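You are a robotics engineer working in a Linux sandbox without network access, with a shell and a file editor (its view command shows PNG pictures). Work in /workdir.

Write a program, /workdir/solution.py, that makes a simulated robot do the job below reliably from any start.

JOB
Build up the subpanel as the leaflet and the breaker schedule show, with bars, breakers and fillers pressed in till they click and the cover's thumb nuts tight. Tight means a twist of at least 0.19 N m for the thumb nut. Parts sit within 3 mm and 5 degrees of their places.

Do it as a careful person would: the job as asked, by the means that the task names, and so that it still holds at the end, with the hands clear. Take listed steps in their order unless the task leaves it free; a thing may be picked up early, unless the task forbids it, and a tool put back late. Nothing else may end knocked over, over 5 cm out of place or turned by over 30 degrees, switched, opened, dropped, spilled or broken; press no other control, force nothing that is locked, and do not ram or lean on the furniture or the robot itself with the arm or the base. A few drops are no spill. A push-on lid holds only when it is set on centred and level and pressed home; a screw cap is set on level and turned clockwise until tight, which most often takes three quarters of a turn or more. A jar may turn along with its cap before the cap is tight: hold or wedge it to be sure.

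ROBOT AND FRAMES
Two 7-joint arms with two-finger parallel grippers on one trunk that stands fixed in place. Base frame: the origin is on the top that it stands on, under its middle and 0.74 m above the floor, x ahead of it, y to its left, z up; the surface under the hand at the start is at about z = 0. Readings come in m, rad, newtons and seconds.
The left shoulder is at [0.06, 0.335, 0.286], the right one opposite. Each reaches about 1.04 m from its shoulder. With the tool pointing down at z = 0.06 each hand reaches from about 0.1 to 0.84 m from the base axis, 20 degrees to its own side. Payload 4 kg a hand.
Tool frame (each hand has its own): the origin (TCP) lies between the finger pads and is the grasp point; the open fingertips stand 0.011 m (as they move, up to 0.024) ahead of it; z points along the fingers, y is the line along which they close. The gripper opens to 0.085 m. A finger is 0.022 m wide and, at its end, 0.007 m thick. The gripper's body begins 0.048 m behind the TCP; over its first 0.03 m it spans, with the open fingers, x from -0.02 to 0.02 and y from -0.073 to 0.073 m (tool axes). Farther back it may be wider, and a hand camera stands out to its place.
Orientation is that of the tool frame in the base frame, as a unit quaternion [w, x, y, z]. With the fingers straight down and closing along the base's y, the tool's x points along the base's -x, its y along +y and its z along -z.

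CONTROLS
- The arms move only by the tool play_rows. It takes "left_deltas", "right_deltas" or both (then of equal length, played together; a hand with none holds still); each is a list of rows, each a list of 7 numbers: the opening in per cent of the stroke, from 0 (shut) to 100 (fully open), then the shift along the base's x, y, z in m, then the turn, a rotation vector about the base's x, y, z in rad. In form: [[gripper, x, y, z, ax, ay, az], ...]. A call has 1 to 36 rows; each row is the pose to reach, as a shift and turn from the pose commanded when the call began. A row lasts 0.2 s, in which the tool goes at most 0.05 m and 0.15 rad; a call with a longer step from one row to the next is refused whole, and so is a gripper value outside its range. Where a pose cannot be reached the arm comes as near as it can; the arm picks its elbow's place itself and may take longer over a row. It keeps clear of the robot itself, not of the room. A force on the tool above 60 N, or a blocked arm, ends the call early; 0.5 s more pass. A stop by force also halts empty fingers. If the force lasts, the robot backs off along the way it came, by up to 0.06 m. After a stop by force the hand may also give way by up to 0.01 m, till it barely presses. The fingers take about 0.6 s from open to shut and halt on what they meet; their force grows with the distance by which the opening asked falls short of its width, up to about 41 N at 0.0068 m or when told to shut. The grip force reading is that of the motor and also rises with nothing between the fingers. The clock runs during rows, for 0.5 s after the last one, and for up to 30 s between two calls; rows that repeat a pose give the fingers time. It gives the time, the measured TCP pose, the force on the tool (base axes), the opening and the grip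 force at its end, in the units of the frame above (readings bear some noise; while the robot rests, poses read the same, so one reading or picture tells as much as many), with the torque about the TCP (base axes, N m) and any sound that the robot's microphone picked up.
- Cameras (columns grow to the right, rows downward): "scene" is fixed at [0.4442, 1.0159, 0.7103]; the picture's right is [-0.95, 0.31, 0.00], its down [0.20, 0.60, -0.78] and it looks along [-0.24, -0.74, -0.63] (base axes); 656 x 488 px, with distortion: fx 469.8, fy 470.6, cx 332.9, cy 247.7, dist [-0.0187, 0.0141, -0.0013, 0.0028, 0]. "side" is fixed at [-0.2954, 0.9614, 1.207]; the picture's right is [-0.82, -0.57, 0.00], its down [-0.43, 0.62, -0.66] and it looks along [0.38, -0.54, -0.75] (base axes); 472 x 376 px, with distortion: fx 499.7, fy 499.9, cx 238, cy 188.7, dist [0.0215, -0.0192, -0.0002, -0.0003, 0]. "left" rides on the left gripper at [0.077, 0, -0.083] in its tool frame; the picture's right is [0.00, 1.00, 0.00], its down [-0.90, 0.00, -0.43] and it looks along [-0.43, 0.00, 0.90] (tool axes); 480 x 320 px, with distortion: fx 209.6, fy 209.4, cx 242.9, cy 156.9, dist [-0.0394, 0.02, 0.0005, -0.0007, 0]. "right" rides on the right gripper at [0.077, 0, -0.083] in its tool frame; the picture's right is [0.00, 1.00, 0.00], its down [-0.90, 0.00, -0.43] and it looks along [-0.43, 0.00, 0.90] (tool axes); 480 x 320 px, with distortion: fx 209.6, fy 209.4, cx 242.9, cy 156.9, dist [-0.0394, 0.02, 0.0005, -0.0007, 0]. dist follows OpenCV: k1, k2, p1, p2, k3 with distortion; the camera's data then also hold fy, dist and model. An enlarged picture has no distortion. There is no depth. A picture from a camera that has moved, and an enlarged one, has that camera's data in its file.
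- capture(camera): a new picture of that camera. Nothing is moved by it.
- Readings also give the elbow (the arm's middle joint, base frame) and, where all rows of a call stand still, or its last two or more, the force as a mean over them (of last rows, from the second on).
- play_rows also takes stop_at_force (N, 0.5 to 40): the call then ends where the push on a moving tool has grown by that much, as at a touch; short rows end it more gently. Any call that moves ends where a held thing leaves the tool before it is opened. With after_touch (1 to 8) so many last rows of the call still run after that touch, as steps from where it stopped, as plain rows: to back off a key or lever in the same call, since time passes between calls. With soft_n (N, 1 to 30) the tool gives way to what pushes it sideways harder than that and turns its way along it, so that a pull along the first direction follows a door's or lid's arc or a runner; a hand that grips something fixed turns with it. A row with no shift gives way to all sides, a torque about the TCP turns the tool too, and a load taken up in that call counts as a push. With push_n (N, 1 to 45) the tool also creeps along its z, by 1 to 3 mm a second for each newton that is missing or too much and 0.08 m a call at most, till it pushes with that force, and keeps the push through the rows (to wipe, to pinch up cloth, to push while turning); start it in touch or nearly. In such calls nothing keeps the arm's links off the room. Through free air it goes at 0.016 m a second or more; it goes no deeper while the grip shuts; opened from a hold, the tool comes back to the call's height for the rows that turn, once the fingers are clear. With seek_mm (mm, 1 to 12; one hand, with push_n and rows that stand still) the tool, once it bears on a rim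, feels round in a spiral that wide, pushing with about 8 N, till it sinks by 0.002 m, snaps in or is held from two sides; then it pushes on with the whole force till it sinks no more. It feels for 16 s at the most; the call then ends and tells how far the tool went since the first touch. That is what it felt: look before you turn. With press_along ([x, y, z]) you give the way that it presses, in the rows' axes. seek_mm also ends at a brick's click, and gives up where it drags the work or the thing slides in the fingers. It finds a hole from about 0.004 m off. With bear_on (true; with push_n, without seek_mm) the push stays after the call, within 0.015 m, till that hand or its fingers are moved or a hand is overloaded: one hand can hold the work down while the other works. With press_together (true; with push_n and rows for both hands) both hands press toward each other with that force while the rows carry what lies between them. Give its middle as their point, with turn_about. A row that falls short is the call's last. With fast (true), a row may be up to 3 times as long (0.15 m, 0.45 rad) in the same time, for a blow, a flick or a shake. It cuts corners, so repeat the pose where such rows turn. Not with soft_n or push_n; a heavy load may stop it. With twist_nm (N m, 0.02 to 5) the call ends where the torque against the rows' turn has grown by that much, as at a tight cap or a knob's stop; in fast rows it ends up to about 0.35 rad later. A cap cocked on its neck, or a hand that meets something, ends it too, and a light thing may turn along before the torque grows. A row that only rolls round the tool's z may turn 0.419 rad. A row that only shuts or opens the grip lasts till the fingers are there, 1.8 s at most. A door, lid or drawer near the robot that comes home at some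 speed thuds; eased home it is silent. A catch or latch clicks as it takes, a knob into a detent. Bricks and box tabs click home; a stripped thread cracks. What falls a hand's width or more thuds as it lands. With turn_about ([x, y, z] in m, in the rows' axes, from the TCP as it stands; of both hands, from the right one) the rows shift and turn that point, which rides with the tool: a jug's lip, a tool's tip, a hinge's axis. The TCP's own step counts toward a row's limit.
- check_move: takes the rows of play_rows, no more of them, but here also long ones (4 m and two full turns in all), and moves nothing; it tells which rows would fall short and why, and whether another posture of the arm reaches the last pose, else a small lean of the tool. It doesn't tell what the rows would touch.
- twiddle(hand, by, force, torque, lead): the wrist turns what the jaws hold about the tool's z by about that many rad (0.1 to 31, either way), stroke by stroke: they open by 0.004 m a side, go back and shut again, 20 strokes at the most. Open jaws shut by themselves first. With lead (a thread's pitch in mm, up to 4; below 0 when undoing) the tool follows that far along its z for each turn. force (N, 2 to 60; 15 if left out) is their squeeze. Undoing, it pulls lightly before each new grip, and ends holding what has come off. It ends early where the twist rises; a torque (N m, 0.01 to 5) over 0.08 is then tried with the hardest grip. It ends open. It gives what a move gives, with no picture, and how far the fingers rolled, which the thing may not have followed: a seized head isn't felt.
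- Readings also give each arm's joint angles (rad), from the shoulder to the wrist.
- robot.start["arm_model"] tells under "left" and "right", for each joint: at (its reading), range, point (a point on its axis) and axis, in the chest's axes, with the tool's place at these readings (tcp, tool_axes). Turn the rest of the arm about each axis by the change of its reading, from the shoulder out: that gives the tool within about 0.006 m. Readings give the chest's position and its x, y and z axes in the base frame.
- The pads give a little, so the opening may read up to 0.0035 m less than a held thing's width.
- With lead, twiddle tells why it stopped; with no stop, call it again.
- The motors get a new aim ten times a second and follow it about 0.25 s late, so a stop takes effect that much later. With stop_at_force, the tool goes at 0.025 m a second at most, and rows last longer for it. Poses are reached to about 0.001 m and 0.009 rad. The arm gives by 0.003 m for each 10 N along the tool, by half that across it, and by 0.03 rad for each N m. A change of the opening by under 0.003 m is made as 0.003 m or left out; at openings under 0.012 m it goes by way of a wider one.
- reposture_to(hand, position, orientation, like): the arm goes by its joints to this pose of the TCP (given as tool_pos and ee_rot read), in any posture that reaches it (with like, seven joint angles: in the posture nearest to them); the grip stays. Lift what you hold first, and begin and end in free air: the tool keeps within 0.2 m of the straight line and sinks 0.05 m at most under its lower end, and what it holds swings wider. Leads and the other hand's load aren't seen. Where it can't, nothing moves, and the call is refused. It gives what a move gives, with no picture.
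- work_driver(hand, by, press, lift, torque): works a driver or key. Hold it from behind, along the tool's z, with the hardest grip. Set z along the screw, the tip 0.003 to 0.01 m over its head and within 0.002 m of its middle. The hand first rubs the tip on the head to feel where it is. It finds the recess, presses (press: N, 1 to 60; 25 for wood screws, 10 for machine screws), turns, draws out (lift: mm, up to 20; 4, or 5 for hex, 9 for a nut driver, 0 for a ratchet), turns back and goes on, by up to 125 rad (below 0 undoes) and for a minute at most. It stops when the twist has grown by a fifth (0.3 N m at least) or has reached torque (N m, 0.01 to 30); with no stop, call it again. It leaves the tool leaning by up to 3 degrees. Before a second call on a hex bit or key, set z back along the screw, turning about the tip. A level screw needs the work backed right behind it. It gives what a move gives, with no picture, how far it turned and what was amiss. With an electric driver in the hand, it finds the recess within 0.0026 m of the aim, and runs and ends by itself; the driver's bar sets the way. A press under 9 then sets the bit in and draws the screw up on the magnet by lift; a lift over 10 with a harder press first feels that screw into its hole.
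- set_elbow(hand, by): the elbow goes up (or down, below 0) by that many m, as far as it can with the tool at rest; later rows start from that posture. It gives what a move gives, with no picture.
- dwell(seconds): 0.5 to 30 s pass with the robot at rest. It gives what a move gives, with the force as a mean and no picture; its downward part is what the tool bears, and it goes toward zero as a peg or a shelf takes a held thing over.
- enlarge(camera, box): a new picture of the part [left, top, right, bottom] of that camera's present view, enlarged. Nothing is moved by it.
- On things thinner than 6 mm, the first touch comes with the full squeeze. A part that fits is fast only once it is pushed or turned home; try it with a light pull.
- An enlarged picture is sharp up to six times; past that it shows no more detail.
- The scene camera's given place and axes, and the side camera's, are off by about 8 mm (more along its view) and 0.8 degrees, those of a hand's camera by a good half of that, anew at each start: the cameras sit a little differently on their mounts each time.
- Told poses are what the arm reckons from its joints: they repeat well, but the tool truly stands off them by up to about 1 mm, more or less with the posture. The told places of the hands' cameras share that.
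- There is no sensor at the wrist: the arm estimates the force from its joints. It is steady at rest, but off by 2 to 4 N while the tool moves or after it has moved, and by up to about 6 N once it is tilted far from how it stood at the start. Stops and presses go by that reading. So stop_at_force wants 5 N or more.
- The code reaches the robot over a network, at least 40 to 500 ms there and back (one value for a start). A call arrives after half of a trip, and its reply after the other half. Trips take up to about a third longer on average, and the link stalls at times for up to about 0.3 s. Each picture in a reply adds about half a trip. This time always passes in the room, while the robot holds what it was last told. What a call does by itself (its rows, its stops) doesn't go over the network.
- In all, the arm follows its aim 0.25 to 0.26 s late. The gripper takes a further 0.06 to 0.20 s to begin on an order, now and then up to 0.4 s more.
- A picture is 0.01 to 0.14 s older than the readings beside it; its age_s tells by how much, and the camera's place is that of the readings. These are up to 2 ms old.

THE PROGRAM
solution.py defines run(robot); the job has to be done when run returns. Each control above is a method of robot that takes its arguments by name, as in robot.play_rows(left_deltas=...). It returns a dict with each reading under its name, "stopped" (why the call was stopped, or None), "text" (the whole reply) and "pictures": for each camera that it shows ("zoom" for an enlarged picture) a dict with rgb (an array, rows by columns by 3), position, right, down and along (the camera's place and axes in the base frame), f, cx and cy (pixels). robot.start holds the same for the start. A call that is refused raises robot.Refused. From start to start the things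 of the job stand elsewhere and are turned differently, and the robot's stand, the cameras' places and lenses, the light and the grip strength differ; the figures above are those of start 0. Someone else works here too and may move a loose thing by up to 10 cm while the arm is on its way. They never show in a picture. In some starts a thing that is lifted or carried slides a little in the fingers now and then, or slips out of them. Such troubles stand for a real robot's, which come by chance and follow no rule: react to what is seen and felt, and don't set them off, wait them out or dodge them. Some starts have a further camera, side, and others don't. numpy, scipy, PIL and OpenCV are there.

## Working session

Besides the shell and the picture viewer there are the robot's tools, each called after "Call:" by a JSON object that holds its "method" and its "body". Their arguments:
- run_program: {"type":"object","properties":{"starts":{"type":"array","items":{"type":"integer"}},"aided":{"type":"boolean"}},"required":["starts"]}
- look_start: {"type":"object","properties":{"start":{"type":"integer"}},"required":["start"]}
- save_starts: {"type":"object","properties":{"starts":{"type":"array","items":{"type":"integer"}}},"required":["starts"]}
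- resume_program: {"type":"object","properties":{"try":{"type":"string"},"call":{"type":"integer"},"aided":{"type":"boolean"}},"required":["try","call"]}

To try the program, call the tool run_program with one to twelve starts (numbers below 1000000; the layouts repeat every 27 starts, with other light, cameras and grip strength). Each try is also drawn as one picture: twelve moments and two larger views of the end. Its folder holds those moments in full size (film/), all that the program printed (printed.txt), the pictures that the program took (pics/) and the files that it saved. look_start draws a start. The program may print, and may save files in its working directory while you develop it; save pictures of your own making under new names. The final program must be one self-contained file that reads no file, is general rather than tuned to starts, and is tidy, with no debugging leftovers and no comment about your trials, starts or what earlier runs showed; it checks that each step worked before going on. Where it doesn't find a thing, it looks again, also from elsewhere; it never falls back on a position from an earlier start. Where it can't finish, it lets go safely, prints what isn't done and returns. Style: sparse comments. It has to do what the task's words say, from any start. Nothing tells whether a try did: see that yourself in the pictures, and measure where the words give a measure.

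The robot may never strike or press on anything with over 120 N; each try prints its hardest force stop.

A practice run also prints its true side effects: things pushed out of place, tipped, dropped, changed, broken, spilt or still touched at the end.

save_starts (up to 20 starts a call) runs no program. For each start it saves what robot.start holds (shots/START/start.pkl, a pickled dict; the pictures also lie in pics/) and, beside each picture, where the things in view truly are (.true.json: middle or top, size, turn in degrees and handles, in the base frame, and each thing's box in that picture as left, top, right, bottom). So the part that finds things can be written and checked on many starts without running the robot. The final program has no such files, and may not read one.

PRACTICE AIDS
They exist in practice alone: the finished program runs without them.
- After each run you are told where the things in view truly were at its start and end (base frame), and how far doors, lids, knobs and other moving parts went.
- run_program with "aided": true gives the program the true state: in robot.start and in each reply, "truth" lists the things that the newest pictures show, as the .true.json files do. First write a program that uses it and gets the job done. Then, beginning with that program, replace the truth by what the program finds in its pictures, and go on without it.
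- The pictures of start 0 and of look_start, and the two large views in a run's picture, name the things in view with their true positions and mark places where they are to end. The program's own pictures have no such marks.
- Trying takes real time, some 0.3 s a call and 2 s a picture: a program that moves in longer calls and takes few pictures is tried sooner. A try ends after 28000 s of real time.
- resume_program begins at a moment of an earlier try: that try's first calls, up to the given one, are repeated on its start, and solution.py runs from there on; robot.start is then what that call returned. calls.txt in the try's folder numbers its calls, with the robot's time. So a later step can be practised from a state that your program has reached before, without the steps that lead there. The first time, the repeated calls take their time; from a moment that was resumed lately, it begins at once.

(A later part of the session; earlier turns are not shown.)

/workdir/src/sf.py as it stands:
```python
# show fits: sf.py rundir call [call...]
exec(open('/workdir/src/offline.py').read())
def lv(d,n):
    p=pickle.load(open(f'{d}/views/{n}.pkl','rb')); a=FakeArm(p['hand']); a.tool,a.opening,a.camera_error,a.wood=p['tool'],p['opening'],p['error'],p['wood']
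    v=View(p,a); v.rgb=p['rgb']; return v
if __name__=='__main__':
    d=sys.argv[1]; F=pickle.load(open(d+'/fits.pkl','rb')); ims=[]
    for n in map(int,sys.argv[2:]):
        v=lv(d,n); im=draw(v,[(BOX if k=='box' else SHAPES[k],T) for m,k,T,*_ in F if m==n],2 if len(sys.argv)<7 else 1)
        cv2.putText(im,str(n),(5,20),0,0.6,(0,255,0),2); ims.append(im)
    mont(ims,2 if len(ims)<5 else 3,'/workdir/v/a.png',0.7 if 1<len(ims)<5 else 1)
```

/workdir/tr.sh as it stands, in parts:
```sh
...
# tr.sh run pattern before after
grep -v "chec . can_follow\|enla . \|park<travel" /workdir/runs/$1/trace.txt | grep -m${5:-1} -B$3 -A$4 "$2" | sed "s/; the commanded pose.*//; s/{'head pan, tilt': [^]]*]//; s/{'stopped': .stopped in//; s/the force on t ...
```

View /workdir/runs/041_start244/film.png

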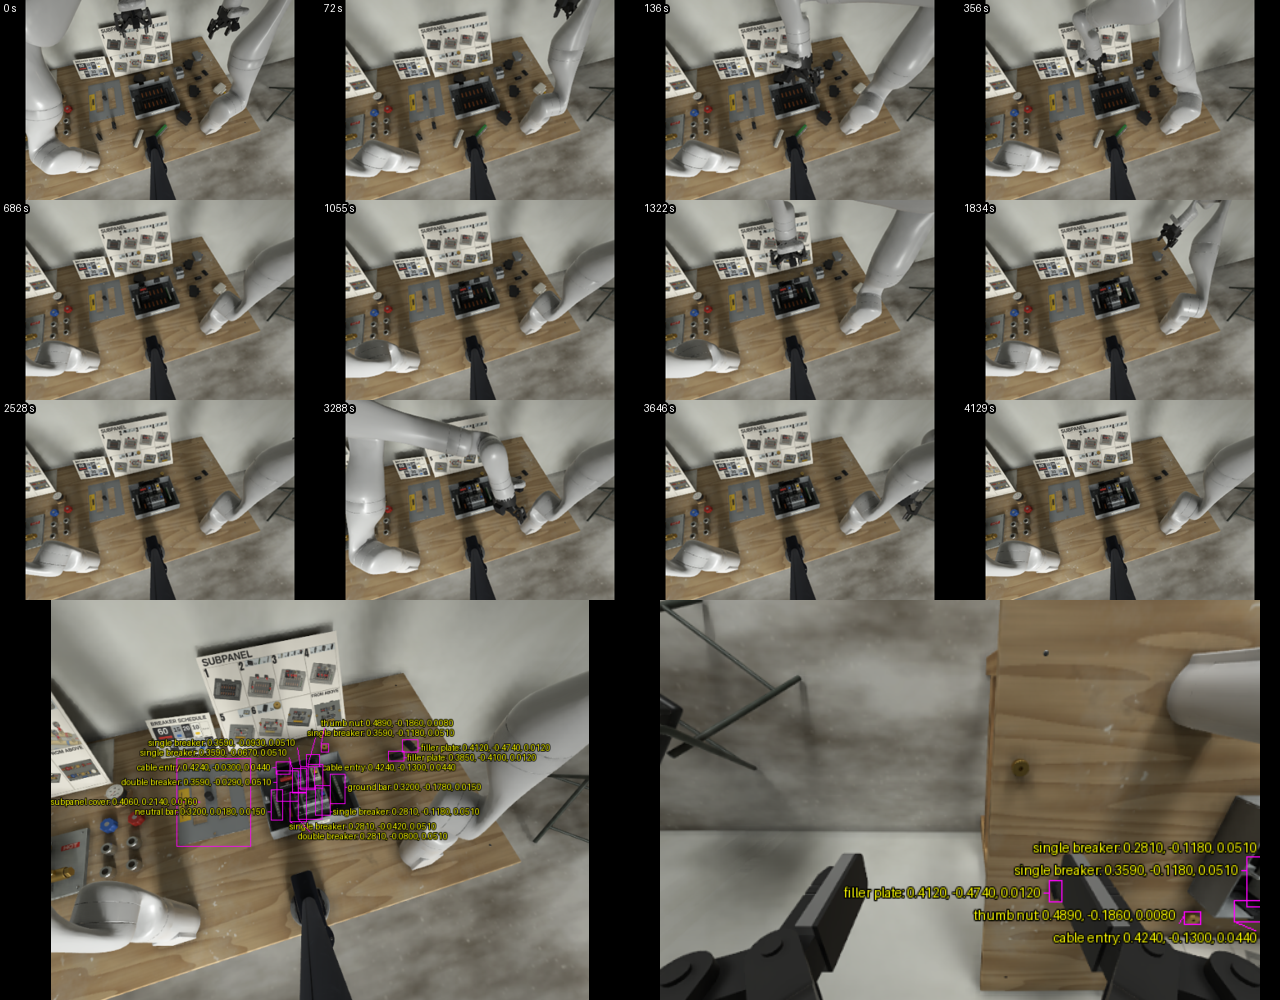

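```bash
cd /workdir && grep -n "thud\|PRINT\|STEP\|fallen\|stock\|choose" runs/041_start244/trace.txt | sed 's/; the commanded pose.*//; s/  */ /g' | cut -c1-200 | sed -n 1,140p; cat src/vw.py; ls runs/041_start244/ runs/041_start244/film
```

```text
124: STEP 0 cable entry
127: choose ('cable entry', array([0.21, 0.18, 0.02]), 'seat', 'right')
157: STEP 1 cable entry
161: choose ('cable entry', array([0.17, 0.27, 0.02]), 'seat', 'right')
189: STEP 2 neutral bar
196: choose ('neutral bar', array([0.1 , 0.07, 0.01]), 'pass', 'left')
246: STEP 3 ground bar
250: choose ('ground bar', array([ 0.11, -0.06, 0.01]), 'pass', 'left')
294: STEP 4 60 A breaker
298: choose ('60 A breaker', array([ 0.14, -0.22, 0.02]), 'set down', 'right')
316: choose ('60 A breaker', array([0.12, 0.05, 0.04]), 'seat', 'left')
340: STEP 5 15 A breaker
347: choose ('15 A breaker', array([ 0.09, -0.44, 0.01]), 'set down', 'right')
372: choose ('15 A breaker', array([0.17, 0.17, 0.04]), 'seat', 'right')
381:329 736s play r travel<reach<lower p[232.3 124.6 196.9] F[ 1. -0. -1.] w10.0 {'stopped': 'stopped in row 4 (right hand): the held thing left the tool
384: PRINT Trouble with the 15 A breaker: the 15 A breaker slipped out of the fingers
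396: stock missing {} [('15', 241, 200, 12, 1.58)]
397: choose ('15 A breaker', array([0.24, 0.2 , 0.01]), 'set down', 'left')
415: choose ('15 A breaker', array([ 0.48, -0.12, 0.04]), 'seat', 'left')
438: STEP 6 20 A breaker
442: choose ('20 A breaker', array([ 0.5 , -0.03, 0.01]), 'set down', 'right')
461: choose ('20 A breaker', array([ 0.15, -0.02, 0.01]), 'set down', 'right')
470:400 882s play r travel<reach<set_down p[167.3 91.7 127.5] F[ 0. -0. -1.] w0.0 {'stopped': 'stopped in row 14 (right hand): the held thing left the tool
471:401 884s play r set_grip<let_go<travel p[166.9 91.9 127.7] F[ 0. -0. -1.] w82.4 {'head pan, tilt': [-0.3, 1.093], 'heard': 'thud'}
472: PRINT Trouble with the 20 A breaker: the 20 A breaker slipped out of the fingers
478: stock missing {'20 A breaker': 1} []
483: stock missing {'20 A breaker': 1} []
500: fallen 20 A breaker 16s not found
514: fallen 20 A breaker 11s not found
526: fallen 20 A breaker 7s not found
575: stock missing {'20 A breaker': 1} []
590: fallen 20 A breaker 12s not found
602: fallen 20 A breaker 15s not found
603: choose ('20 A breaker', array([ 0.29, -0.35, 0.01]), 'set down', 'right')
624: choose ('20 A breaker', array([0.2 , 0.12, 0.04]), 'seat', 'right')
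647: STEP 7 10 A breaker
651: choose ('10 A breaker', array([ 0.25, -0.51, 0.01]), 'set down', 'right')
676: choose ('10 A breaker', array([ 0.48, -0.07, 0.04]), 'seat', 'left')
700: STEP 8 20 A breaker
728: fallen 20 A breaker 10s not found
776: stock missing {'20 A breaker': 1} []
790: fallen 20 A breaker 12s not found
804: fallen 20 A breaker 10s not found
805: choose ('20 A breaker', array([ 0.51, -0.38, 0.01]), 'set down', 'right')
823: choose ('20 A breaker', array([ 0.51, -0.38, 0.01]), 'set down', 'right')
841: choose ('20 A breaker', array([0.1 , 0.12, 0.04]), 'seat', 'right')
867: STEP 9 30 A breaker
871: choose ('30 A breaker', array([ 0.45, -0.29, 0.04]), 'seat', 'right')
897: STEP 10 15 A breaker
904: choose ('15 A breaker', array([ 0.57, -0.49, 0.01]), 'set down', 'right')
922: choose ('15 A breaker', array([ 0.39, -0.29, 0.04]), 'seat', 'right')
945: STEP 11 20 A breaker
971: fallen 20 A breaker 16s not found
1018: stock missing {'20 A breaker': 1} []
1032: fallen 20 A breaker 10s not found
1046: fallen 20 A breaker 12s not found
1047: choose no 20 A breaker is seen
1048: PRINT Trouble with the 20 A breaker: no 20 A breaker is seen
1065: fallen 20 A breaker 13s not found
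1083: fallen 20 A breaker 16s not found
1128: stock missing {'20 A breaker': 1} []
1140: fallen 20 A breaker 10s not found
1152: fallen 20 A breaker 13s not found
1153: choose no 20 A breaker is seen
1154: PRINT Trouble with the 20 A breaker: no 20 A breaker is seen
1171: fallen 20 A breaker 14s not found
1201: stock missing {'20 A breaker': 1} []
1215: fallen 20 A breaker 12s not found
1227: fallen 20 A breaker 15s not found
1228: choose no 20 A breaker is seen
1229: PRINT Trouble with the 20 A breaker: no 20 A breaker is seen
1243: fallen 20 A breaker 17s not found
1261: fallen 20 A breaker 17s not found
1295: stock missing {'20 A breaker': 1} []
1306: fallen 20 A breaker 14s not found
1307: choose no 20 A breaker is seen
1308: PRINT Trouble with the 20 A breaker: no 20 A breaker is seen
1321: fallen 20 A breaker 13s [-37.68 -38.46 50.05] up [-0. 0.01 1. ] support 0.70 
1322: choose ('20 A breaker', array([ 0.28, -0.04, 0.05]), 'seat', 'left')
1328: PRINT Trouble with the 20 A breaker: the 20 A breaker is not where it was
1334: stock missing {'20 A breaker': 1} []
1339: stock missing {'20 A breaker': 1} []
1357: fallen 20 A breaker 11s not found
1369: fallen 20 A breaker 15s [547.28 316.77 40.04] up [-0.07 0.91 -0.41] support 0.49 
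1370: choose ('20 A breaker', array([ 0.64, -0.63, 0.04]), 'set down', 'right')
1380: PRINT Trouble with the 20 A breaker: the fingers missed the 20 A breaker
1386: stock missing {'20 A breaker': 1} []
1394: stock missing {'20 A breaker': 1} []
1421: fallen 20 A breaker 18s not found
1433: fallen 20 A breaker 11s not found
1468: stock missing {'20 A breaker': 1} []
1483: fallen 20 A breaker 9s [ 261.64 -351.75 39.76] up [ 0. -0.59 -0.8 ] support 0.54 
1484: choose there is no way to take the 20 A breaker
1485: PRINT Trouble with the 20 A breaker: there is no way to take the 20 A breaker
1490: stock missing {'20 A breaker': 1} []
1495: stock missing {'20 A breaker': 1} []
1520: fallen 20 A breaker 15s not found
1532: fallen 20 A breaker 10s not found
1543: fallen 20 A breaker 10s not found
1554: fallen 20 A breaker 14s not found
1589: stock missing {'20 A breaker': 1} []
1603: fallen 20 A breaker 14s not found
1614: fallen 20 A breaker 14s not found
1615: choose no 20 A breaker is seen
1616: PRINT Trouble with the 20 A breaker: no 20 A breaker is seen
1641: fallen 20 A breaker 14s not found
1672: stock missing {'20 A breaker': 1} []
1683: fallen 20 A breaker 9s not found
1701: fallen 20 A breaker 11s not found
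1702: choose no 20 A breaker is seen
1703: PRINT Trouble with the 20 A breaker: no 20 A breaker is seen
1728: fallen 20 A breaker 8s not found
1776: stock missing {'20 A breaker': 1} []
1787: fallen 20 A breaker 12s not found
1788: choose no 20 A breaker is seen
1789: PRINT Trouble with the 20 A breaker: no 20 A breaker is seen
1791: PRINT Not done: 20 A breaker, cover, filler, filler, thumb nut, thumb nut
import sys; args=sys.argv[1:]; sys.argv=sys.argv[:1]
exec(open('/workdir/src/sf.py').read().split("if __name__")[0])
d=glob.glob('/workdir/runs/'+args[0].replace('s','_start'))[0]; ims=[]; fg=args[1]=='fg'
for n in map(int,args[1+fg:]):
    v=lv(d,n); im=draw(v,[],1); cv2.putText(im,str(n),(5,20),0,0.6,(0,255,0),2); ims.append(im)
    if fg: ims.append(cv2.cvtColor((v.foreground*255).astype(np.uint8),cv2.COLOR_GRAY2BGR))
mont(ims,2 if len(ims)<5 else 4 if fg else 3,'/workdir/v/a.png',1)
runs/041_start244/:
calls.txt
fallen_1008.pkl
fallen_1024.pkl
fallen_1066.pkl
fallen_1077.pkl
fallen_1090.pkl
fallen_1107.pkl
fallen_1150.pkl
fallen_1162.pkl
fallen_1192.pkl
fallen_1203.pkl
fallen_1249.pkl
fallen_1260.pkl
fallen_1308.pkl
fallen_1340.pkl
fallen_1351.pkl
fallen_1361.pkl
fallen_1371.pkl
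fallen_1418.pkl
fallen_1428.pkl
fallen_1452.pkl
fallen_1492.pkl
fallen_1509.pkl
fallen_1533.pkl
fallen_1590.pkl
fallen_426.pkl
fallen_439.pkl
fallen_450.pkl
fallen_512.pkl
fallen_523.pkl
fallen_628.pkl
fallen_688.pkl
fallen_701.pkl
fallen_837.pkl
fallen_896.pkl
fallen_909.pkl
fallen_925.pkl
fallen_942.pkl
fallen_997.pkl
film
film.png
fits.pkl
log.pkl
pics
printed.txt
solution.py
start.pkl
state_0.pkl
state_1.pkl
state_10.pkl
state_11.pkl
state_2.pkl
state_3.pkl
state_4.pkl
state_5.pkl
state_6.pkl
state_7.pkl
state_8.pkl
state_9.pkl
trace.txt
views

runs/041_start244/film:
00_0s.png
01_72s.png
02_136s.png
03_356s.png
04_686s.png
05_1055s.png
06_1322s.png
07_1834s.png
08_2528s.png
09_3288s.png
10_3646s.png
11_4129s.png
```

```bash
cd /workdir && cat parts/00_head.py parts/12_steps.py parts/20_arm.py parts/30_table.py
```

```text
"""Builds up the subpanel: entries and bars, both breaker rows, cover, fillers and thumb nuts.

The hand cameras map the table and fit shape models to what they see. A part that cannot go
straight to its place is first stood upright or moved, the bars by way of the other hand.
Poses are 4 x 4 matrices in metres; the shapes are written in millimetres.
"""
import copy
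import itertools
import math
from collections import Counter, namedtuple
from contextlib import suppress
from functools import cached_property, lru_cache, reduce

import cv2
import numpy as np
from scipy.ndimage import maximum_filter1d
from scipy.optimize import least_squares
from scipy.spatial import ConvexHull
from scipy.spatial.transform import Rotation

MM = 0.001
DEG = np.pi / 180
X, Y, Z = np.eye(3)
HALF_TURN = np.diag([-1.0, -1, 1, 1])


class Trouble(Exception):
    """A step did not come out as expected; place tells where to look again."""

    def __init__(self, what, place=None):
        super().__init__(what)
        self.place = place


# ---------------------------------------------------------------- poses

def turn(vector):
    """The rotation matrix of a rotation vector."""
    x, y, z = map(float, vector)
    angle = math.hypot(x, y, z) + 1e-12
    s, c = math.sin(angle) / angle, (1 - math.cos(angle)) / angle ** 2
    return np.array([[1 - c * (y * y + z * z), c * x * y - s * z, c * x * z + s * y],
                     [c * x * y + s * z, 1 - c * (x * x + z * z), c * y * z - s * x],
                     [c * x * z - s * y, c * y * z + s * x, 1 - c * (x * x + y * y)]])


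def turn_of(R):
    if np.trace(R) < -0.99:
        return Rotation.from_matrix(R).as_rotvec()
    sine = np.array([R[2, 1] - R[1, 2], R[0, 2] - R[2, 0], R[1, 0] - R[0, 1]]) / 2
    size = math.hypot(*sine) + 1e-12
    return sine * math.atan2(size, (np.trace(R) - 1) / 2) / size


def pose(R=np.eye(3), p=(0, 0, 0)):
    T = np.eye(4)
    T[:3, :3], T[:3, 3] = R, p
    return T


def inverse(T):
    return pose(T[:3, :3].T, -T[:3, :3].T @ T[:3, 3])


def apply(T, points):
    return points @ T[:3, :3].T + T[:3, 3]


def shifted(T, by):
    return pose(T[:3, :3], T[:3, 3] + by)


def raised(T, level):
    return shifted(T, max(0, level - T[2, 3]) * Z)


def nudged(T, step, centre):
    """T after a shift step[:3] and a turn step[3:] about centre."""
    R = turn(step[3:])
    return pose(R @ T[:3, :3], centre + R @ (T[:3, 3] - centre) + step[:3])


def step_between(A, B):
    return np.concatenate([B[:3, 3] - A[:3, 3], turn_of(B[:3, :3] @ A[:3, :3].T)])


def unit(v):
    return v / np.linalg.norm(v, axis=-1, keepdims=True)


def wrap(angle):
    return (angle + np.pi) % (2 * np.pi) - np.pi


def heading(angle):
    return np.array([np.cos(angle), np.sin(angle), 0])


def frame(y, z):
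    return np.stack([np.cross(y, z), y, z], 1)
# ---------------------------------------------------------------- the job

def slot(number):
    return (number - 2.5) * PITCH


# The leaflet's steps with the schedule: each part and its place (mm) in the box. The box's x runs
# along the rows from the left, its y toward the notches at the back.
STEPS = [('cable entry', (-NOTCH, 103.45, 27)), ('cable entry', (NOTCH, 103.45, 27)),
         ('neutral bar', (-HOLDER, 0, 3)), ('ground bar', (HOLDER, 0, 3)),
         ('60 A breaker', (slot(0.5), ROW, 15)), ('15 A breaker', (slot(2), ROW, 15)),
         ('20 A breaker', (slot(3), ROW, 15)), ('10 A breaker', (slot(4), ROW, 15)),
         ('20 A breaker', (slot(1), -ROW, 15)), ('30 A breaker', (slot(2.5), -ROW, 15)),
         ('15 A breaker', (slot(4), -ROW, 15)), ('20 A breaker', (slot(5), -ROW, 15)),
         ('cover', (0, 0, RIM)),
         ('filler', (slot(5), ROW, 58.2)), ('filler', (slot(0), -ROW, 58.2)),
         ('thumb nut', (-STUD, 0, 64)), ('thumb nut', (STUD, 0, 64))]
# ---------------------------------------------------------------- arms

STROKE = 0.085
CAMERA_MOUNT = pose(frame(np.array([-0.9027, 0, -0.4303]), np.array([-0.4303, 0, 0.9027])),
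                    (0.0769, 0, -0.0828))
WIDE = (90, 0, 390, 200)
AIM = CAMERA_MOUNT[:3, :3] @ unit(np.array([0, -0.27, 1]))
JOINT_LOW = np.array([-2.1, -0.9, -1, 0.4, -3, -0.9, -2.9])
JOINT_HIGH = np.array([2.1, 1.6, 1, 2.55, 3, 1.98, 2.9])
INWARD_SWING = 1.72


def tool_axes(yaw, tilt=0.0, toward=0.0):
    """Fingers down with the camera on the side yaw, then leant by tilt with the wrist toward that heading."""
    return turn(tilt * heading(toward + np.pi / 2)) @ frame(heading(yaw - np.pi / 2), -Z)


def viewpoint(target, R, distance):
    return pose(R, target - R @ (CAMERA_MOUNT[:3, 3] + distance * AIM))


class Arm:
    """One arm with its gripper and camera. It is planned for with the elbow straight up."""

    def __init__(self, robot, name, readings, sounds):
        self.robot, self.name, self.readings, self.sounds = robot, name, readings, sounds
        model = robot.start['arm_model'][name]
        chest = pose(np.array(robot.start['chest axes']).T, robot.start['chest position'])
        joints = apply(chest, np.array(model['point']))
        tcp = apply(chest, np.array(model['tcp']))
        self.shoulder = np.r_[joints[0, :2], joints[1, 2]]
        self.lengths = np.linalg.norm(np.diff([joints[1], joints[3], joints[5], tcp], axis=0), axis=1).tolist()
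        self.side = np.sign(self.shoulder[1])
        sense = np.sign(model['axis'][0][2])
        self.senses = np.array([sense, 1, -sense, 1, -sense, 1, -sense])
        lens = robot.start['pictures'][name]
        self.focal, self.middle = lens['f'], np.array([lens['cx'], lens['cy']])
        self.camera_error, self.wood, self.box = np.eye(4), None, None
        self.grip, self.parked, self.load = STROKE, False, None

    def read(self, name):
        return np.array(self.readings[f'{self.name}_{name}'], float)

    @property
    def tool(self):
        w, x, y, z = self.read('ee_rot')
        return pose(Rotation.from_quat([x, y, z, w]).as_matrix(), self.read('tool_pos'))

    @property
    def opening(self):
        return float(self.read('grip_width'))

    @property
    def joints(self):
        return self.read('joint angles') * self.senses

    def bend(self, p, z):
        """The first six joints for a TCP at p pointing along z, and the tool's axes with the wrist untwisted."""
        upper, fore, hand = self.lengths
        dx, dy, dz = (p - hand * z - self.shoulder).tolist()
        cosine = (dx * dx + dy * dy + dz * dz - upper ** 2 - fore ** 2) / (2 * upper * fore)
        elbow = math.acos(min(1, max(-1, cosine)))
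        swing = math.atan2(dy, dx)
        lift = (math.atan2(math.hypot(dx, dy), dz)
                - math.atan2(fore * math.sin(elbow), upper + fore * math.cos(elbow)))
        forearm = turn((0, 0, swing)) @ turn((0, lift + elbow, 0))
        u = (z @ forearm).tolist()
        roll, pitch = math.atan2(u[1], u[0]), math.acos(min(1, max(-1, u[2])))
        if abs(roll) > 1.9:
            roll, pitch = wrap(roll + np.pi), -pitch
        link = forearm @ turn((-pitch * math.sin(roll), pitch * math.cos(roll), 0)) * (-1, -1, 1)
        return [swing, lift, 0, elbow, roll, pitch], link

    def posture(self, T):
        angles, link = self.bend(T[:3, 3], T[:3, 2])
        x = T[:3, 0] @ link
        return np.array(angles + [wrap(math.atan2(x[1], x[0]) - angles[4])])

    def slack(self, T):
        """The least distance of a joint from its working range's end; below 0 is out of reach."""
        angles = self.posture(T)
        x, y, _ = T[:3, 3] - self.lengths[2] * T[:3, 2]
        from_other_arm = math.hypot(x - self.shoulder[0], y + self.shoulder[1])
        return min(*(angles - JOINT_LOW).tolist(), *((JOINT_HIGH - angles) * (1, 1, 1, 3, 1, 1, 1)).tolist(),
                   2 * (INWARD_SWING + self.side * angles[0]), 4 * (from_other_arm - 0.1))

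    def arc(self, stops):
        """Poses through the stops that swing about the shoulder and keep the last joint in range."""
        wrists = np.array([T[:3, 3] - self.lengths[2] * T[:3, 2] - self.shoulder for T in stops])
        swings, radii = np.arctan2(wrists[:, 1], wrists[:, 0]), np.hypot(wrists[:, 0], wrists[:, 1])
        nodes = np.c_[swings, radii, [T[2, 3] for T in stops], [T[:3, 2] for T in stops]]
        ahead = max(wrists[:, 0].max(), 0.3)
        first, last = (self.posture(T)[[4, 6]].sum() for T in (stops[0], stops[-1]))
        twist = self.joints[[4, 6]].sum()
        first = twist + wrap(first - twist)
        lengths = np.linalg.norm(np.diff(nodes, axis=0) * (0.5, 1, 1, 0.4, 0.4, 0.4), axis=1) + 1e-4
        marks = np.r_[0, np.cumsum(lengths)] / lengths.sum()
        path = []
        for t in np.linspace(0, 1, int(max(lengths.sum() / 0.025, abs(last - first) / 0.2)) + 2)[1:]:
            swing, radius, height, *z = (np.interp(t, marks, column) for column in nodes.T)
            z = unit(np.array(z))
            p = self.shoulder + min(radius, ahead / max(np.cos(swing), 0.01)) * heading(swing) + self.lengths[2] * z
            p[2] = height
            path.append(pose(self.bend(p, z)[1] @ turn((first + t * (last - first)) * Z), p))
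        return path

    def ask(self, control, **options):
        try:
            return getattr(self.robot, control)(**options)
        except self.robot.Refused as refusal:
            raise Trouble(f'{control} was refused: {refusal}') from refusal

    def call(self, control, **options):
        reply = self.ask(control, **options)
        self.readings.update((key, value) for key, value in reply.items() if key.startswith(('left_', 'right_')))
        self.sounds.update((reply.get('heard') or '').replace(',', ' ').split())
        return reply

    def rows(self, poses):
        tool, last, rows = self.tool, np.zeros(3), []
        for T in poses:
            step = step_between(tool, T)
            if np.linalg.norm(step[3:] - last) > np.pi:
                step[3:] -= 2 * np.pi * unit(step[3:])
            last = step[3:]
            rows.append([100 * self.grip / STROKE, *map(float, step)])
        return rows

    def spaced(self, path, pace):
        """The way from the present pose through path, cut into steps that fit a row."""
        limits = np.array([pace, min(0.14, pace * 4)])
        nodes = [self.tool] + list(path)
        steps = [step_between(A, B) for A, B in zip(nodes, nodes[1:])]
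        costs = [max(1e-6, (np.linalg.norm(step.reshape(2, 3), axis=1) / limits).max()) for step in steps]
        marks = np.r_[0, np.cumsum(costs)]
        poses = []
        for mark in np.linspace(0, marks[-1], int(marks[-1]) + 2)[1:]:
            k = min(np.searchsorted(marks, mark) - 1, len(steps) - 1)
            poses.append(nudged(nodes[k], steps[k] * (mark - marks[k]) / costs[k], nodes[k][:3, 3]))
        return poses

    def can_follow(self, path):
        poses = self.spaced(path, 0.045)
        poses = poses[::-1][::len(poses) // 36 + 1][::-1]
        return 'fall short' not in self.ask('check_move', **{f'{self.name}_deltas': self.rows(poses)})['text']

    def follow(self, path, pace=0.04, rest=0, **options):
        """Plays the path, and gives the last reply; a stop ends it early."""
        self.parked = False
        poses = self.spaced(path, pace)
        poses += poses[-1:] * rest
        for first in range(0, len(poses), 36):
            reply = self.call('play_rows', **{f'{self.name}_deltas': self.rows(poses[first:first + 36])}, **options)
            if reply['stopped']:
                break
        return reply

    def set_grip(self, opening):
        self.grip = min(STROKE, max(0.0, opening))
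        return self.call('play_rows', **{f'{self.name}_deltas': [[100 * self.grip / STROKE] + [0.0] * 6] * 2})

    def is_at(self, T, within=0.004):
        step = step_between(self.tool, T)
        return np.linalg.norm(step[:3]) < within and np.linalg.norm(step[3:]) < 8 * within

    def is_twisted(self):
        return (np.abs(wrap(self.joints - self.posture(self.tool))) > (1, 1, 1, 1, 2.2, 1.2, 4)).any()

    def reposture(self, T):
        x, y, z, w = Rotation.from_matrix(T[:3, :3]).as_quat()
        with suppress(Trouble):
            self.call('reposture_to', hand=self.name, position=T[:3, 3].tolist(), orientation=[w, x, y, z],
                      like=(self.posture(T) * self.senses).tolist())

    def picture(self, box=WIDE):
        zoom = self.ask('enlarge', camera=self.name, box=[int(round(v)) for v in box])['pictures']['zoom']
        return View(zoom, self)

    def close_up(self, shape, T, margin):
        local = apply(inverse(self.tool @ CAMERA_MOUNT @ self.camera_error) @ T, shape.corners)
        uv = self.middle + self.focal * local[:, :2] / np.maximum(local[:, 2:], 0.02)
        uv = np.clip(uv, 0, (480, 320))
        size = np.ptp(uv, axis=0) + 2 * margin * self.focal / max(0.05, local[:, 2].mean())
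        half = np.clip(max(size[0], 1.5 * size[1]), 96, 480) * np.array([1 / 2, 1 / 3])
        middle = np.clip((uv.min(0) + uv.max(0)) / 2, half, (480, 320) - half)
        return self.picture(np.r_[middle - half, middle + half])
# ---------------------------------------------------------------- the table

class Table:
    """What stands on the table: the box with what is built into it, loose parts and other things."""

    def __init__(self, arms):
        self.box, self.built, self.parts, self.phantoms = pose(p=-Z), BOX, [], []
        self.field = self.area = self.strange = self.familiar = np.ones(TABLE.shape, bool)
        self.clutter = np.zeros(TABLE.shape, np.float32)
        self.posts = [(arm.shoulder, 0.36) for arm in arms] + [((0, 0), 2)]

    def things(self, without=()):
        return [(self.built, self.box)] + [(part.shape, part.pose) for part in self.parts if part not in without]

    def in_box(self, point, margin=0.0):
        return (np.abs(apply(inverse(self.box), point)[:2]) < BOX.corners.max(0)[:2] + margin).all()

    def forget(self, part):
        self.parts.remove(part)
        if part.score < SURE:
            self.phantoms.append(part)

    def is_credible(self, part):
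        return all(np.linalg.norm(part.centre - phantom.centre) > 0.02 for phantom in self.phantoms)

    def map_clutter(self, views, place=None):
        """Heights for whatever is neither wood nor a known thing; cards at the back rise toward the wall."""
        bare, odd = np.zeros((2, 2, *TABLE.shape), np.uint8)
        seen = np.zeros(TABLE.shape, bool)
        for view in views:
            mask = (view.foreground > 0.5).astype(np.float32)
            known = view.silhouette(self.things(), 5)
            mask[known & (mask > 0)] = 0.5
            for level, height in enumerate((0.01, 0.025)):
                values = view.on_plane(mask, height, np.nan)
                bare[level] += values < 0.25
                odd[level] += values > 0.75
                seen |= np.isfinite(values)
        strange = ((odd > ~self.strange) & (bare == 0)).any(0)
        if place is not None:
            seen &= TABLE.paint([drum(0.2, 0, 1, *place[:2])]) > 0
        self.strange = np.where(seen, strange, self.strange) & (cv2.dilate(footprints(self.things()), disc(5)) == 0)
        clutter = cv2.morphologyEx(self.strange.astype(np.uint8), cv2.MORPH_OPEN, disc(1))
        clutter = cv2.morphologyEx(clutter, cv2.MORPH_CLOSE, disc(9))
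        clutter = cv2.morphologyEx(clutter, cv2.MORPH_OPEN, disc(4))
        x = TABLE.low[0] + CELL * np.arange(TABLE.shape[0])[:, None]
        front = np.maximum.accumulate(np.where(clutter, -1, x), 0)
        heights = np.where(front > 0.45, np.clip(1.9 * (x - front), 0.01, 0.28), 0.04) * clutter
        wall = np.maximum(maximum_filter1d(front[-1], 250), 0.66)
        self.clutter = np.where(x > wall, 2, heights).astype(np.float32)

    def unexplained(self, view):
        """Where in the view a fallen part may show: not on wood, and less so on a known part."""
        loose = [(part.shape, part.pose) for part in self.parts if part.kind != 'cover']
        return (cv2.dilate(view.foreground, disc(4)) * (1 - 0.5 * view.silhouette(loose, 2))).astype(np.float32)

    def mark_out(self):
        """Parts are set down in the field, where the job's things lie, and looked for in the area around it."""
        hull = TABLE.paint([np.vstack([apply(T, shape.corners) for shape, T in self.things()])])
        beyond = CELL * cv2.distanceTransform(1 - hull, cv2.DIST_L2, 5)
        bulky = cv2.morphologyEx((self.clutter > 0).astype(np.uint8), cv2.MORPH_OPEN, np.ones((45, 45)))
        self.field, self.area = beyond < 0.02, (beyond < 0.35) & (cv2.erode(bulky, disc(4)) == 0)
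        self.familiar = cv2.dilate(self.strange.astype(np.uint8), disc(5)) > 0

    def oddities(self):
        """Places of unknown things that have turned up since the first survey, the biggest first."""
        new = cv2.morphologyEx((self.strange & self.area & ~self.familiar).astype(np.uint8), cv2.MORPH_OPEN, disc(1))
        _, _, stats, middles = cv2.connectedComponentsWithStats(new)
        return [TABLE.point(*middles[k, ::-1]) for k in np.argsort(-stats[:, 4])[1:] if stats[k, 4] > 20]

    def surface(self, without=(), box=True):
        things = [(PAN, self.box), *self.things(without)][0 if box else 2:]
        solids = [apply(T, solid) for shape, T in things for solid in shape.solids]
        solids += [drum(0.056, 0, height, *place[:2], sides=16) for place, height in self.posts]
        tops = np.zeros_like(self.clutter)
        for solid in sorted(solids, key=lambda solid: solid[:, 2].max()):
            TABLE.paint([solid], solid[:, 2].max(), tops)
        return tops

    def heights(self, without=(), box=True):
        """What the hands keep above."""
        tops = self.surface(without, box)
        return cv2.dilate(np.maximum(self.clutter, tops + np.float32(3 * MM) * (tops > 0)), disc(2))

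    def admits(self, shape, T):
        """Whether the shape at T keeps clear of the box and of what is in it."""
        local = inverse(self.box) @ T
        points = apply(local, shape.points)
        points = points[points[:, 2] < 0.09]
        near = apply(inverse(local), self.built.points[self.built.points[:, 2] > 0.03])
        near = near[np.abs(near[:, :2]).max(1) < 0.06]
        return not (PAN.contains(points).any() or self.built.contains(points).any() or shape.contains(near).any())

    def spots(self, heights):
        """Places among the job's things, each with the radius of bare wood around it."""
        room = CELL * cv2.distanceTransform((heights == 0).astype(np.uint8), cv2.DIST_L2, 5)
        cells = 12 * np.argwhere(((room > 0.015) & self.field)[::12, ::12])
        return np.array([np.r_[TABLE.point(*cell)[:2], room[tuple(cell)]] for cell in cells]).reshape(-1, 3)


def clearance(heights, shape, T):
    points = apply(T, shape.points)
    return (points[:, 2] - heights[TABLE.cells(points)]).min()
```

```bash
cd /workdir && cat parts/50_hands.py parts/60_work.py
```

```text
# ---------------------------------------------------------------- moving about and looking

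BOX_SEEN = (0.002, 0.002, 0.001, 0.002, 0.002, 0.005)
BOX_LOST = (0.01, 0.01, 0.002, 0.002, 0.002, 0.05)


class Cell:
    """Both arms at the table."""

    def __init__(self, robot):
        readings, self.sounds = dict(robot.start), Counter()
        self.arms = [Arm(robot, name, readings, self.sounds) for name in ('left', 'right')]
        self.table = Table(self.arms)
        self.needed = Counter(name for name, _ in STEPS)
        self.barred, self.latched, self.backdrops = [], [], {}

    def other(self, arm):
        return self.arms[arm is self.arms[0]]

    def let_go(self, arm):
        load, arm.load = arm.load, None
        arm.set_grip(load.width + RELEASE)

    def move(self, arm, path, pace=0.045, **options):
        start = arm.tool[:3, 3]
        reply = arm.follow(path, pace, **options)
        if arm.load and arm.opening < arm.load.width - 0.0045:
            name, back = arm.load.part.name, start - arm.tool[:3, 3]
            self.let_go(arm)
            raise Trouble(f'the {name} slipped out of the fingers',
                          arm.tool[:3, 3] + back * 0.1 / max(0.15, np.linalg.norm(back)))
        if reply['stopped'] and not options.keys() & {'stop_at_force', 'push_n', 'twist_nm'}:
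            raise Trouble(f'the {arm.name} arm was stopped: {reply["stopped"]}', arm.tool[:3, 3])
        return reply

    def lowest_gap(self, arm, path, heights):
        hand = hand_shape(round(arm.grip / MM) if arm.load is None else round(arm.load.width / MM))
        bodies = [(hand, np.eye(4))] + ([(arm.load.part.shape, arm.load.pose)] if arm.load else [])
        return min(clearance(heights, shape, T @ place) for T in path for shape, place in bodies)

    def off_posts(self, T):
        """T, moved as far from the arms' posts as the hand needs to go up or down beside them."""
        for post in (arm.shoulder for arm in self.arms):
            gap = np.hypot(*(apply(T, hand_shape(40).points) - post)[:, :2].T).min()
            T = shifted(T, max(0, 0.1 - gap) * unit((T[:3, 3] - post) * (1, 1, 0)))
        return T

    def route(self, arm, goal):
        """Up, across above all that stands in the way, and down to goal."""
        start, end = self.off_posts(arm.tool), self.off_posts(goal)
        heights, swing = cv2.dilate(self.table.heights(), disc(4)), np.mean([arm.posture(T)[0] for T in (start, end)])
        for detour, rise in itertools.product((None, 0.4, 0.3), np.arange(0, 0.21, 0.03)):
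            level = min(start[2, 3], end[2, 3]) + rise
            stops = [raised(start, level), raised(end, level)]
            if detour:
                stops.insert(1, pose(tool_axes(swing + np.pi), arm.shoulder * (1, 1, 0) + detour * heading(swing)
                                     + max(level, 0.2) * Z))
            if self.lowest_gap(arm, stops[:1] + arm.arc(stops), heights) > 0.012:
                break
        else:
            stops = [raised(start, 0.25), raised(end, 0.25)]
        return [start, stops[0], *arm.arc(stops), end, goal]

    def untwist(self, arm, goal):
        """Goes to goal by the joints, high up."""
        start, end = self.off_posts(arm.tool), self.off_posts(goal)
        self.move(arm, [start, raised(start, 0.24)])
        arm.reposture(raised(end, 0.24))
        self.move(arm, [end, goal])

    def travel(self, arm, goal, alone=True):
        if alone:
            self.park(self.other(arm))
        if arm.is_twisted():
            self.untwist(arm, goal)
        else:
            self.move(arm, self.route(arm, goal))
        if arm.is_twisted() or not arm.is_at(goal):
            self.untwist(arm, goal)
        return arm.is_at(goal)

    def park(self, arm):
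        if not arm.parked:
            place = arm.shoulder * (1, 1, 0) + 0.33 * heading(arm.side * 80 * DEG) + 0.3 * Z
            poses = [pose(tool_axes(yaw * DEG), place) for yaw in range(0, 360, 30)]
            roll = np.clip(arm.posture(arm.tool)[6], -1.5, 1.5)
            self.travel(arm, min(poses, key=lambda T: abs(arm.posture(T)[6] - roll)), alone=False)
            arm.parked = True

    def view_from(self, arm, T):
        """The wide view from T, or None where the arm does not get there."""
        try:
            if self.travel(arm, T):
                if arm.grip < STROKE:
                    arm.set_grip(STROKE)
                return arm.picture()
        except Trouble as trouble:
            print('Trouble:', trouble)

    def look(self, arm, target, yaw, distance=0.42, lean=0.75):
        """A wide view of target with the camera on the side yaw, or None where the arm cannot take one."""
        for tilt in np.arange(0, lean, 8 * DEG):
            poses = [viewpoint(target, tool_axes(yaw, tilt, toward * DEG), distance) for toward in range(0, 360, 30)]
            poses = [T for T in poses if arm.slack(T) > 0.2 and np.hypot(*(T[:3, 3] - arm.shoulder)[:2]) > 0.24]
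            for T in sorted(poses, key=lambda T: -arm.slack(T)):
                if is_aloft(T):
                    return self.view_from(arm, T)

    def survey(self, number):
        """Views of the whole table, each arm its own side up to the table's end; each number gives other ones."""
        views, twist = [], number * 40 * DEG
        for arm, ys in zip(self.arms, (np.arange(0, 0.7, 0.2), np.arange(-0.2, -1.1, -0.2))):
            own, covered = [], []
            for y in ys - arm.side * 0.1 * (number % 2):
                own.append(self.look(arm, np.array([0.11, y, 0]), twist - arm.side * 90 * DEG))
                covered.append(y)
                if own[-1]:
                    arm.wood = wood_tone(own[-1:]) if arm.wood is None else arm.wood
                    beyond = np.array([(x, y + arm.side * 0.1, 0) for x in np.linspace(0, 0.3, 30)])
                    if sample(own[-1].foreground, own[-1].project(beyond)).mean() > 0.95:
                        break
            own += [self.look(arm, np.array([0.46, y, 0]), twist + arm.side * 90 * DEG) for y in covered[::-1]]
            own = [view for view in own if view]
            arm.wood = wood_tone(own)
            views += own
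        return views

    def get_bearings(self):
        for arm in self.arms:
            x, _, z = arm.tool[:3, 3]
            arm.follow([shifted(arm.tool, (min(0, 0.43 - x), 0, 0.33 - z))])
        views = self.survey(0) + self.survey(1)
        box = find_box(views)
        if box is None:
            views += self.survey(2)
            box = find_box(views)
        if box is None:
            raise Trouble('the box was not found')
        self.table.box, shots = box, []
        for arm in self.arms[::-1]:
            poses = orbit(arm, apply(box, BOX.centre), (18, 32, 46), (0.31, 0.4), 6)
            shots += filter(None, [self.view_from(arm, T) for T in poses])
            arm.box = calibrate(arm, [view for view in shots if view.arm is arm], box)
        way_round = max(np.eye(4), HALF_TURN, key=lambda T: sum(
            fit(BOX, view.arm.box @ T, [view], BOX_SEEN, 0.002).evidence for view in shots))
        for arm in self.arms:
            arm.box = arm.box @ way_round
        self.table.box = min(self.arms, key=lambda arm: np.linalg.norm(arm.shoulder - arm.box[:3, 3])).box
        self.table.parts = find_parts(views, USUAL_RESTS, self.table.area, self.table.things(), self.needed,
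                                      self.table.is_credible)
        self.table.map_clutter(views)
        self.table.mark_out()
        for part in self.table.parts:
            if part.kind == 'cover':
                self.remember('cover', part.shape, part.pose)

    def missing(self):
        return self.needed - Counter(part.name for part in self.table.parts)

    def take_stock(self, views, place=None):
        """Brings the table up to date where the views show it; views of one place count only for clear cases."""
        table = self.table
        for part in list(table.parts):
            if not part.fallen and any(view.shows(apply(part.pose, part.shape.corners), 20).all() for view in views):
                seen = confirm(part.kind, part.pose, views, table.things([part]), part.name)
                if seen.score < min(part.score, SURE) - 0.3:
                    table.parts.remove(part)
        table.parts += find_parts(views, USUAL_RESTS + ODD_RESTS, table.area, table.things(), self.missing(),
                                  lambda part: place is None and table.is_credible(part), 10 if place is None else 1)
        table.map_clutter(views, place)

    def arm_for(self, place):
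        return min(self.arms, key=lambda arm: abs(np.linalg.norm((place - arm.shoulder)[:2]) - 0.35))

    def look_around(self, place):
        """Looks at a place from several sides, till no part is missing."""
        place, views = np.r_[np.clip(place[0], 0.08, 0.5), place[1], 0], []
        for yaws in ((-90, 90), (0, 180)):
            views += filter(None, [self.look(self.arm_for(place), place, yaw * DEG) for yaw in yaws])
            if views:
                self.take_stock(views, place)
                if not self.missing():
                    break

    def remember(self, name, shape, T):
        """Takes the picture against which a part that falls into the box or onto the cover will show."""
        self.backdrops.pop(name, None)
        for arm, yaw in itertools.product(sorted(self.arms, key=lambda arm: arm.parked), (np.pi, 0, np.pi / 2)):
            view = self.look(arm, apply(T, shape.centre), yaw, 0.36, 0.2)
            if view:
                self.backdrops[name] = view, (shape, T)
                break

    def search_on(self, name):
        """Looks for missing parts where the box or the cover has changed."""
        before, thing = self.backdrops.get(name, (None, None))
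        view = before and self.view_from(before.arm, before.tool)
        if view:
            changed = changes(before, view) * view.silhouette([thing], 15) * (self.table.unexplained(view) > 0.55)
            if changed.sum() > 60:
                mask = cv2.dilate(cv2.morphologyEx(changed, cv2.MORPH_CLOSE, disc(15)), disc(8))
                height = apply(thing[1], thing[0].centre)[2]
                density = cv2.GaussianBlur(view.on_plane(changed, height, 0), (0, 0), 12)
                place = TABLE.point(*np.argwhere(density > 0.5 * density.max()).mean(0)) + height * Z
                self.search(before.arm, place, 0.05, [view], [mask])

    def search_oddities(self):
        for place in self.table.oddities()[:3]:
            self.search(self.arm_for(place), place, 0.04)

    def search(self, arm, place, margin, views=(), masks=()):
        """Looks for missing parts in any pose within margin of place; into the box only with a mask for it."""
        table = self.table
        for name in self.missing():
            shape = SHAPES[KINDS[name]]
            area = TABLE.paint([drum(margin + shape.radius, 0, 1, *place[:2])]) & table.area
            area[cv2.erode(table.familiar.astype(np.uint8), disc(6)) > 0] = 0
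            if not masks:
                TABLE.paint([apply(table.box, BOX.corners)], 0, area)
            shots = [arm.close_up(shape, pose(p=place - shape.centre), margin)
                     for T in orbit(arm, place, (14, 26), (0.28, 0.34), 5) if self.travel(arm, T)]
            part = shots and find_fallen(name, [*views, *shots], [*masks, *map(table.unexplained, shots)], table, area)
            if part:
                table.parts.append(part)
                table.map_clutter(shots, place)
# ---------------------------------------------------------------- handling parts

# A held part: its pose in the tool's frame as last seen and as it was taken, and where it lay.
Load = namedtuple('Load', 'part pose taken width origin')
GRIPPED = (0.0008, 0.0006, 0.0008, 0.004, 0.008, 0.015)
FALLEN = (0.002, 0.002, 0.001, 0.02, 0.02, 0.03)
SLIDES = [pose(p=by * MM) for by in (*np.outer((0, 3, 4.5, 6, 7.5, 9, 10.5, 12), Z), *np.outer((-4, -2, 2, 4), X))]
PIVOTS = [nudged(np.eye(4), np.r_[0, 0, 0, angle * DEG * Y], 0.018 * Z) for angle in range(-15, 16, 5)]
BACK = pose(p=-0.08 * Z)
# With these axes upright, a part looks much the same from afar when turned over about its y.
LOOKS_ALIKE = {'entry': X + Y + Z, 'nut': Z, 'bar': X}


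class Handler(Cell):
    """Picking parts up, setting them down and passing them on."""

    def reach(self, arm, T, height=HOVER):
        """Goes to that height over T, in a posture from which the arm can come down to it."""
        if not (self.travel(arm, shifted(T, height * Z)) and arm.can_follow([T])):
            self.barred.append((arm, T))
            raise Trouble(f'a pose is out of the {arm.name} arm\'s reach')

    def feel(self, arm, path, pace=0.005):
        """Follows the path slowly; tells whether it got to the end without a touch."""
        return not self.move(arm, path, pace, stop_at_force=10)['stopped']

    def rise(self, arm, by=HOVER):
        self.move(arm, [shifted(arm.tool, by * Z)], 0.025)

    def sight(self, arm, part):
        """Takes a close look at the part, which may also tell its rating or which end is which."""
        shape, others = part.shape, self.table.things([part])
        view, blockers = arm.close_up(shape, part.pose, 0.02), neighbours(shape, part.pose, others)
        spread, reach = (FALLEN, 0.003) if part.fallen else (on_table(part.kind, part.pose), 0.014)
        found = refit(shape, by_label(part.kind, part.pose, [view], blockers), view, spread, spread, reach, blockers)
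        if part.kind in LOOKS_ALIKE and np.abs(part.pose[2, :3]) @ LOOKS_ALIKE[part.kind] > 0.9:
            flipped = nudged(part.pose, np.r_[0, 0, 0, np.pi * part.pose[:3, 1]], part.centre)
            found = likeliest(found, refit(shape, flipped, view, spread, spread, reach, blockers))
        if part.fallen:
            seen, least = Part(part.kind, part.name, found.pose, found.support), min(0.6 * part.score, 0.4)
        else:
            name = None if part.kind in BREAKERS and part.pose[2, 2] > 0.97 else part.name
            seen, least = confirm(part.kind, found.pose, [view], others, name), LIKELY
        if seen.score < least:
            self.table.forget(part)
            raise Trouble(f'the {part.name} is not where it was', part.centre)
        mistaken = seen.name != part.name or np.linalg.norm(step_between(part.pose, seen.pose)[3:]) > 2
        part.name, part.pose, part.score = seen.name, seen.pose, max(part.score, seen.score)
        if mistaken:
            raise Trouble('it is not as it seemed from afar')

    def close(self, arm, part, grasp, origin):
        """Shuts the fingers, which centres the part between them; tells whether they hold it."""
        off = inverse(part.pose @ grasp.skew @ grasp.tool) @ arm.tool
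        held = inverse(grasp.tool @ pose(turn(turn_of(off[:3, :3]) * Y), off[:3, 3] * (1, 0, 1)))
        opening = arm.grip
        arm.set_grip(0)
        if -0.0045 < arm.opening - grasp.width < (0.006 if part.fallen else 0.002):
            arm.load = Load(part, held, held, max(grasp.width, arm.opening - MM), origin)
        else:
            arm.set_grip(opening)
        return arm.load is not None

    def pick(self, arm, part, grasp):
        arm.grip = min(STROKE, grasp.width + grasp.play)
        self.reach(arm, part.pose @ grasp.skew @ grasp.tool)
        self.sight(arm, part)
        tool = part.pose @ grasp.skew @ grasp.tool
        self.move(arm, [shifted(tool, HOVER * Z), shifted(tool, 0.07 * Z)], 0.02)
        if not (self.feel(arm, [tool]) and self.close(arm, part, grasp, None if part.fallen else part.pose)):
            self.barred.append((arm, tool))
            self.table.parts.remove(part)
            self.rise(arm)
            raise Trouble(f'the fingers missed the {part.name}', part.centre)
        self.table.parts.remove(part)
        points = apply(inverse(self.table.box) @ part.pose, part.shape.points)
        if self.table.built.hides(points[points[:, 2] > part.centre[2]], 10 * Z, 2 * MM).any():
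            outward = unit((part.centre - self.table.box[:3, 3]) * (1, 1, 0))
            self.feel(arm, [shifted(arm.tool, (-0.012 if self.table.in_box(part.centre) else 0.01) * outward + MM * Z)])
        self.rise(arm)

    def drag(self, arm, part, grasp, goal):
        arm.grip, shift = 0, goal[:3, 3] - part.pose[:3, 3]
        self.reach(arm, part.pose @ grasp.tool)
        self.sight(arm, part)
        tool = part.pose @ grasp.tool
        self.barred.append((arm, tool))
        self.move(arm, [shifted(tool, HOVER * Z), shifted(tool, 0.07 * Z)], 0.02)
        if self.feel(arm, [shifted(tool, 0.004 * Z)]):
            self.feel(arm, [tool], 0.002)
            self.move(arm, [shifted(arm.tool, shift)], 0.004, push_n=10, press_along=[0, 0, -1])
            part.pose, part.score, part.fallen = shifted(part.pose, shift), SURE, False
        self.rise(arm)

    def look_at_load(self, arm):
        """Finds how the part sits in the fingers, where it may have slid or swung; tells whether it was made out."""
        load, tool = arm.load, arm.tool
        view = arm.close_up(load.part.shape, tool @ load.pose, 0.012)
        down = unit(-tool[2, :3] * (1, 0, 1))
        usual = [load.pose] + [change @ load.taken for change in SLIDES + PIVOTS * (load.part.kind == 'bar')]
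        rare = (shifted(pivot, depth * MM * down) @ load.taken for pivot in PIVOTS for depth in np.arange(0, 14, 1.5))
        for poses, least in ((usual, 0.4), (rare, 0.55)):
            found = likeliest(*(fit(load.part.shape, tool @ T, [view], GRIPPED, 0.0025, tool[:3, :3]) for T in poses))
            if found.support > least:
                arm.load = load._replace(pose=inverse(tool) @ found.pose)
                return True
        return False

    def set_down(self, arm, goal):
        part = arm.load.part
        self.reach(arm, goal @ inverse(arm.load.pose))
        leeway = 0.007 if self.look_at_load(arm) else 0.022
        tool = goal @ inverse(arm.load.pose)
        self.move(arm, [shifted(tool, HOVER * Z), shifted(tool, 0.07 * Z)], 0.02)
        if self.feel(arm, [shifted(tool, 0.003 * Z)]):
            self.feel(arm, [shifted(tool, -0.5 * MM * Z)], 0.002)
        if arm.tool[2, 3] > tool[2, 3] + leeway:
            TABLE.paint([apply(goal, part.shape.corners)], 0.04, self.table.clutter)
            arm.load = arm.load._replace(origin=None)
            self.rise(arm)
            raise Trouble(f'something is in the way of the {part.name}', goal[:3, 3])
        self.let_go(arm)
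        part.pose, part.score, part.fallen = settled(part.kind, goal), SURE, False
        self.table.parts.append(part)
        self.rise(arm)

    def hand_over(self, giver, meeting, grasp):
        taker, part = self.other(giver), giver.load.part
        self.reach(giver, meeting @ inverse(giver.load.pose), 0)
        self.look_at_load(giver)
        part.pose = giver.tool @ giver.load.pose
        taker.grip = grasp.width + 0.016
        if not self.travel(taker, part.pose @ grasp.tool @ BACK, alone=False):
            raise Trouble('the hands cannot meet')
        view = taker.close_up(part.shape, part.pose, 0.012)
        blockers = [(finger_shape(round(giver.opening / MM)), giver.tool)]
        part.pose = search_fit(part.shape, part.pose, view, (0.002,) * 3 + (0.01,) * 3, 0.008, blockers).pose
        tool = part.pose @ grasp.tool
        self.move(taker, [tool @ BACK, tool @ pose(p=-0.025 * Z)], 0.02)
        taken = self.feel(taker, [tool]) and self.close(taker, part, grasp, None)
        if taken:
            self.let_go(giver)
        empty = giver if taken else taker
        self.move(empty, [empty.tool @ BACK], 0.02)
        self.park(empty)
        if not taken:
            raise Trouble(f'the other hand missed the {part.name}')

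    def put_down(self, arm):
        """Frees the hand: the part goes back to where it lay, or else to a free place."""
        part, held, _, width, goal = arm.load
        if goal is None:
            up = sides_up(part.kind, -held[2, :3])[0]
            landings = Planner(self, part).landings(arm, Grasp(inverse(held), width), up, arm.tool[:3, 3])
            goal = next(landings, (0, None))[1]
        if goal is None:
            raise Trouble(f'there is no room to put the {part.name} down')
        arm.load = arm.load._replace(origin=None)
        self.set_down(arm, goal)
```

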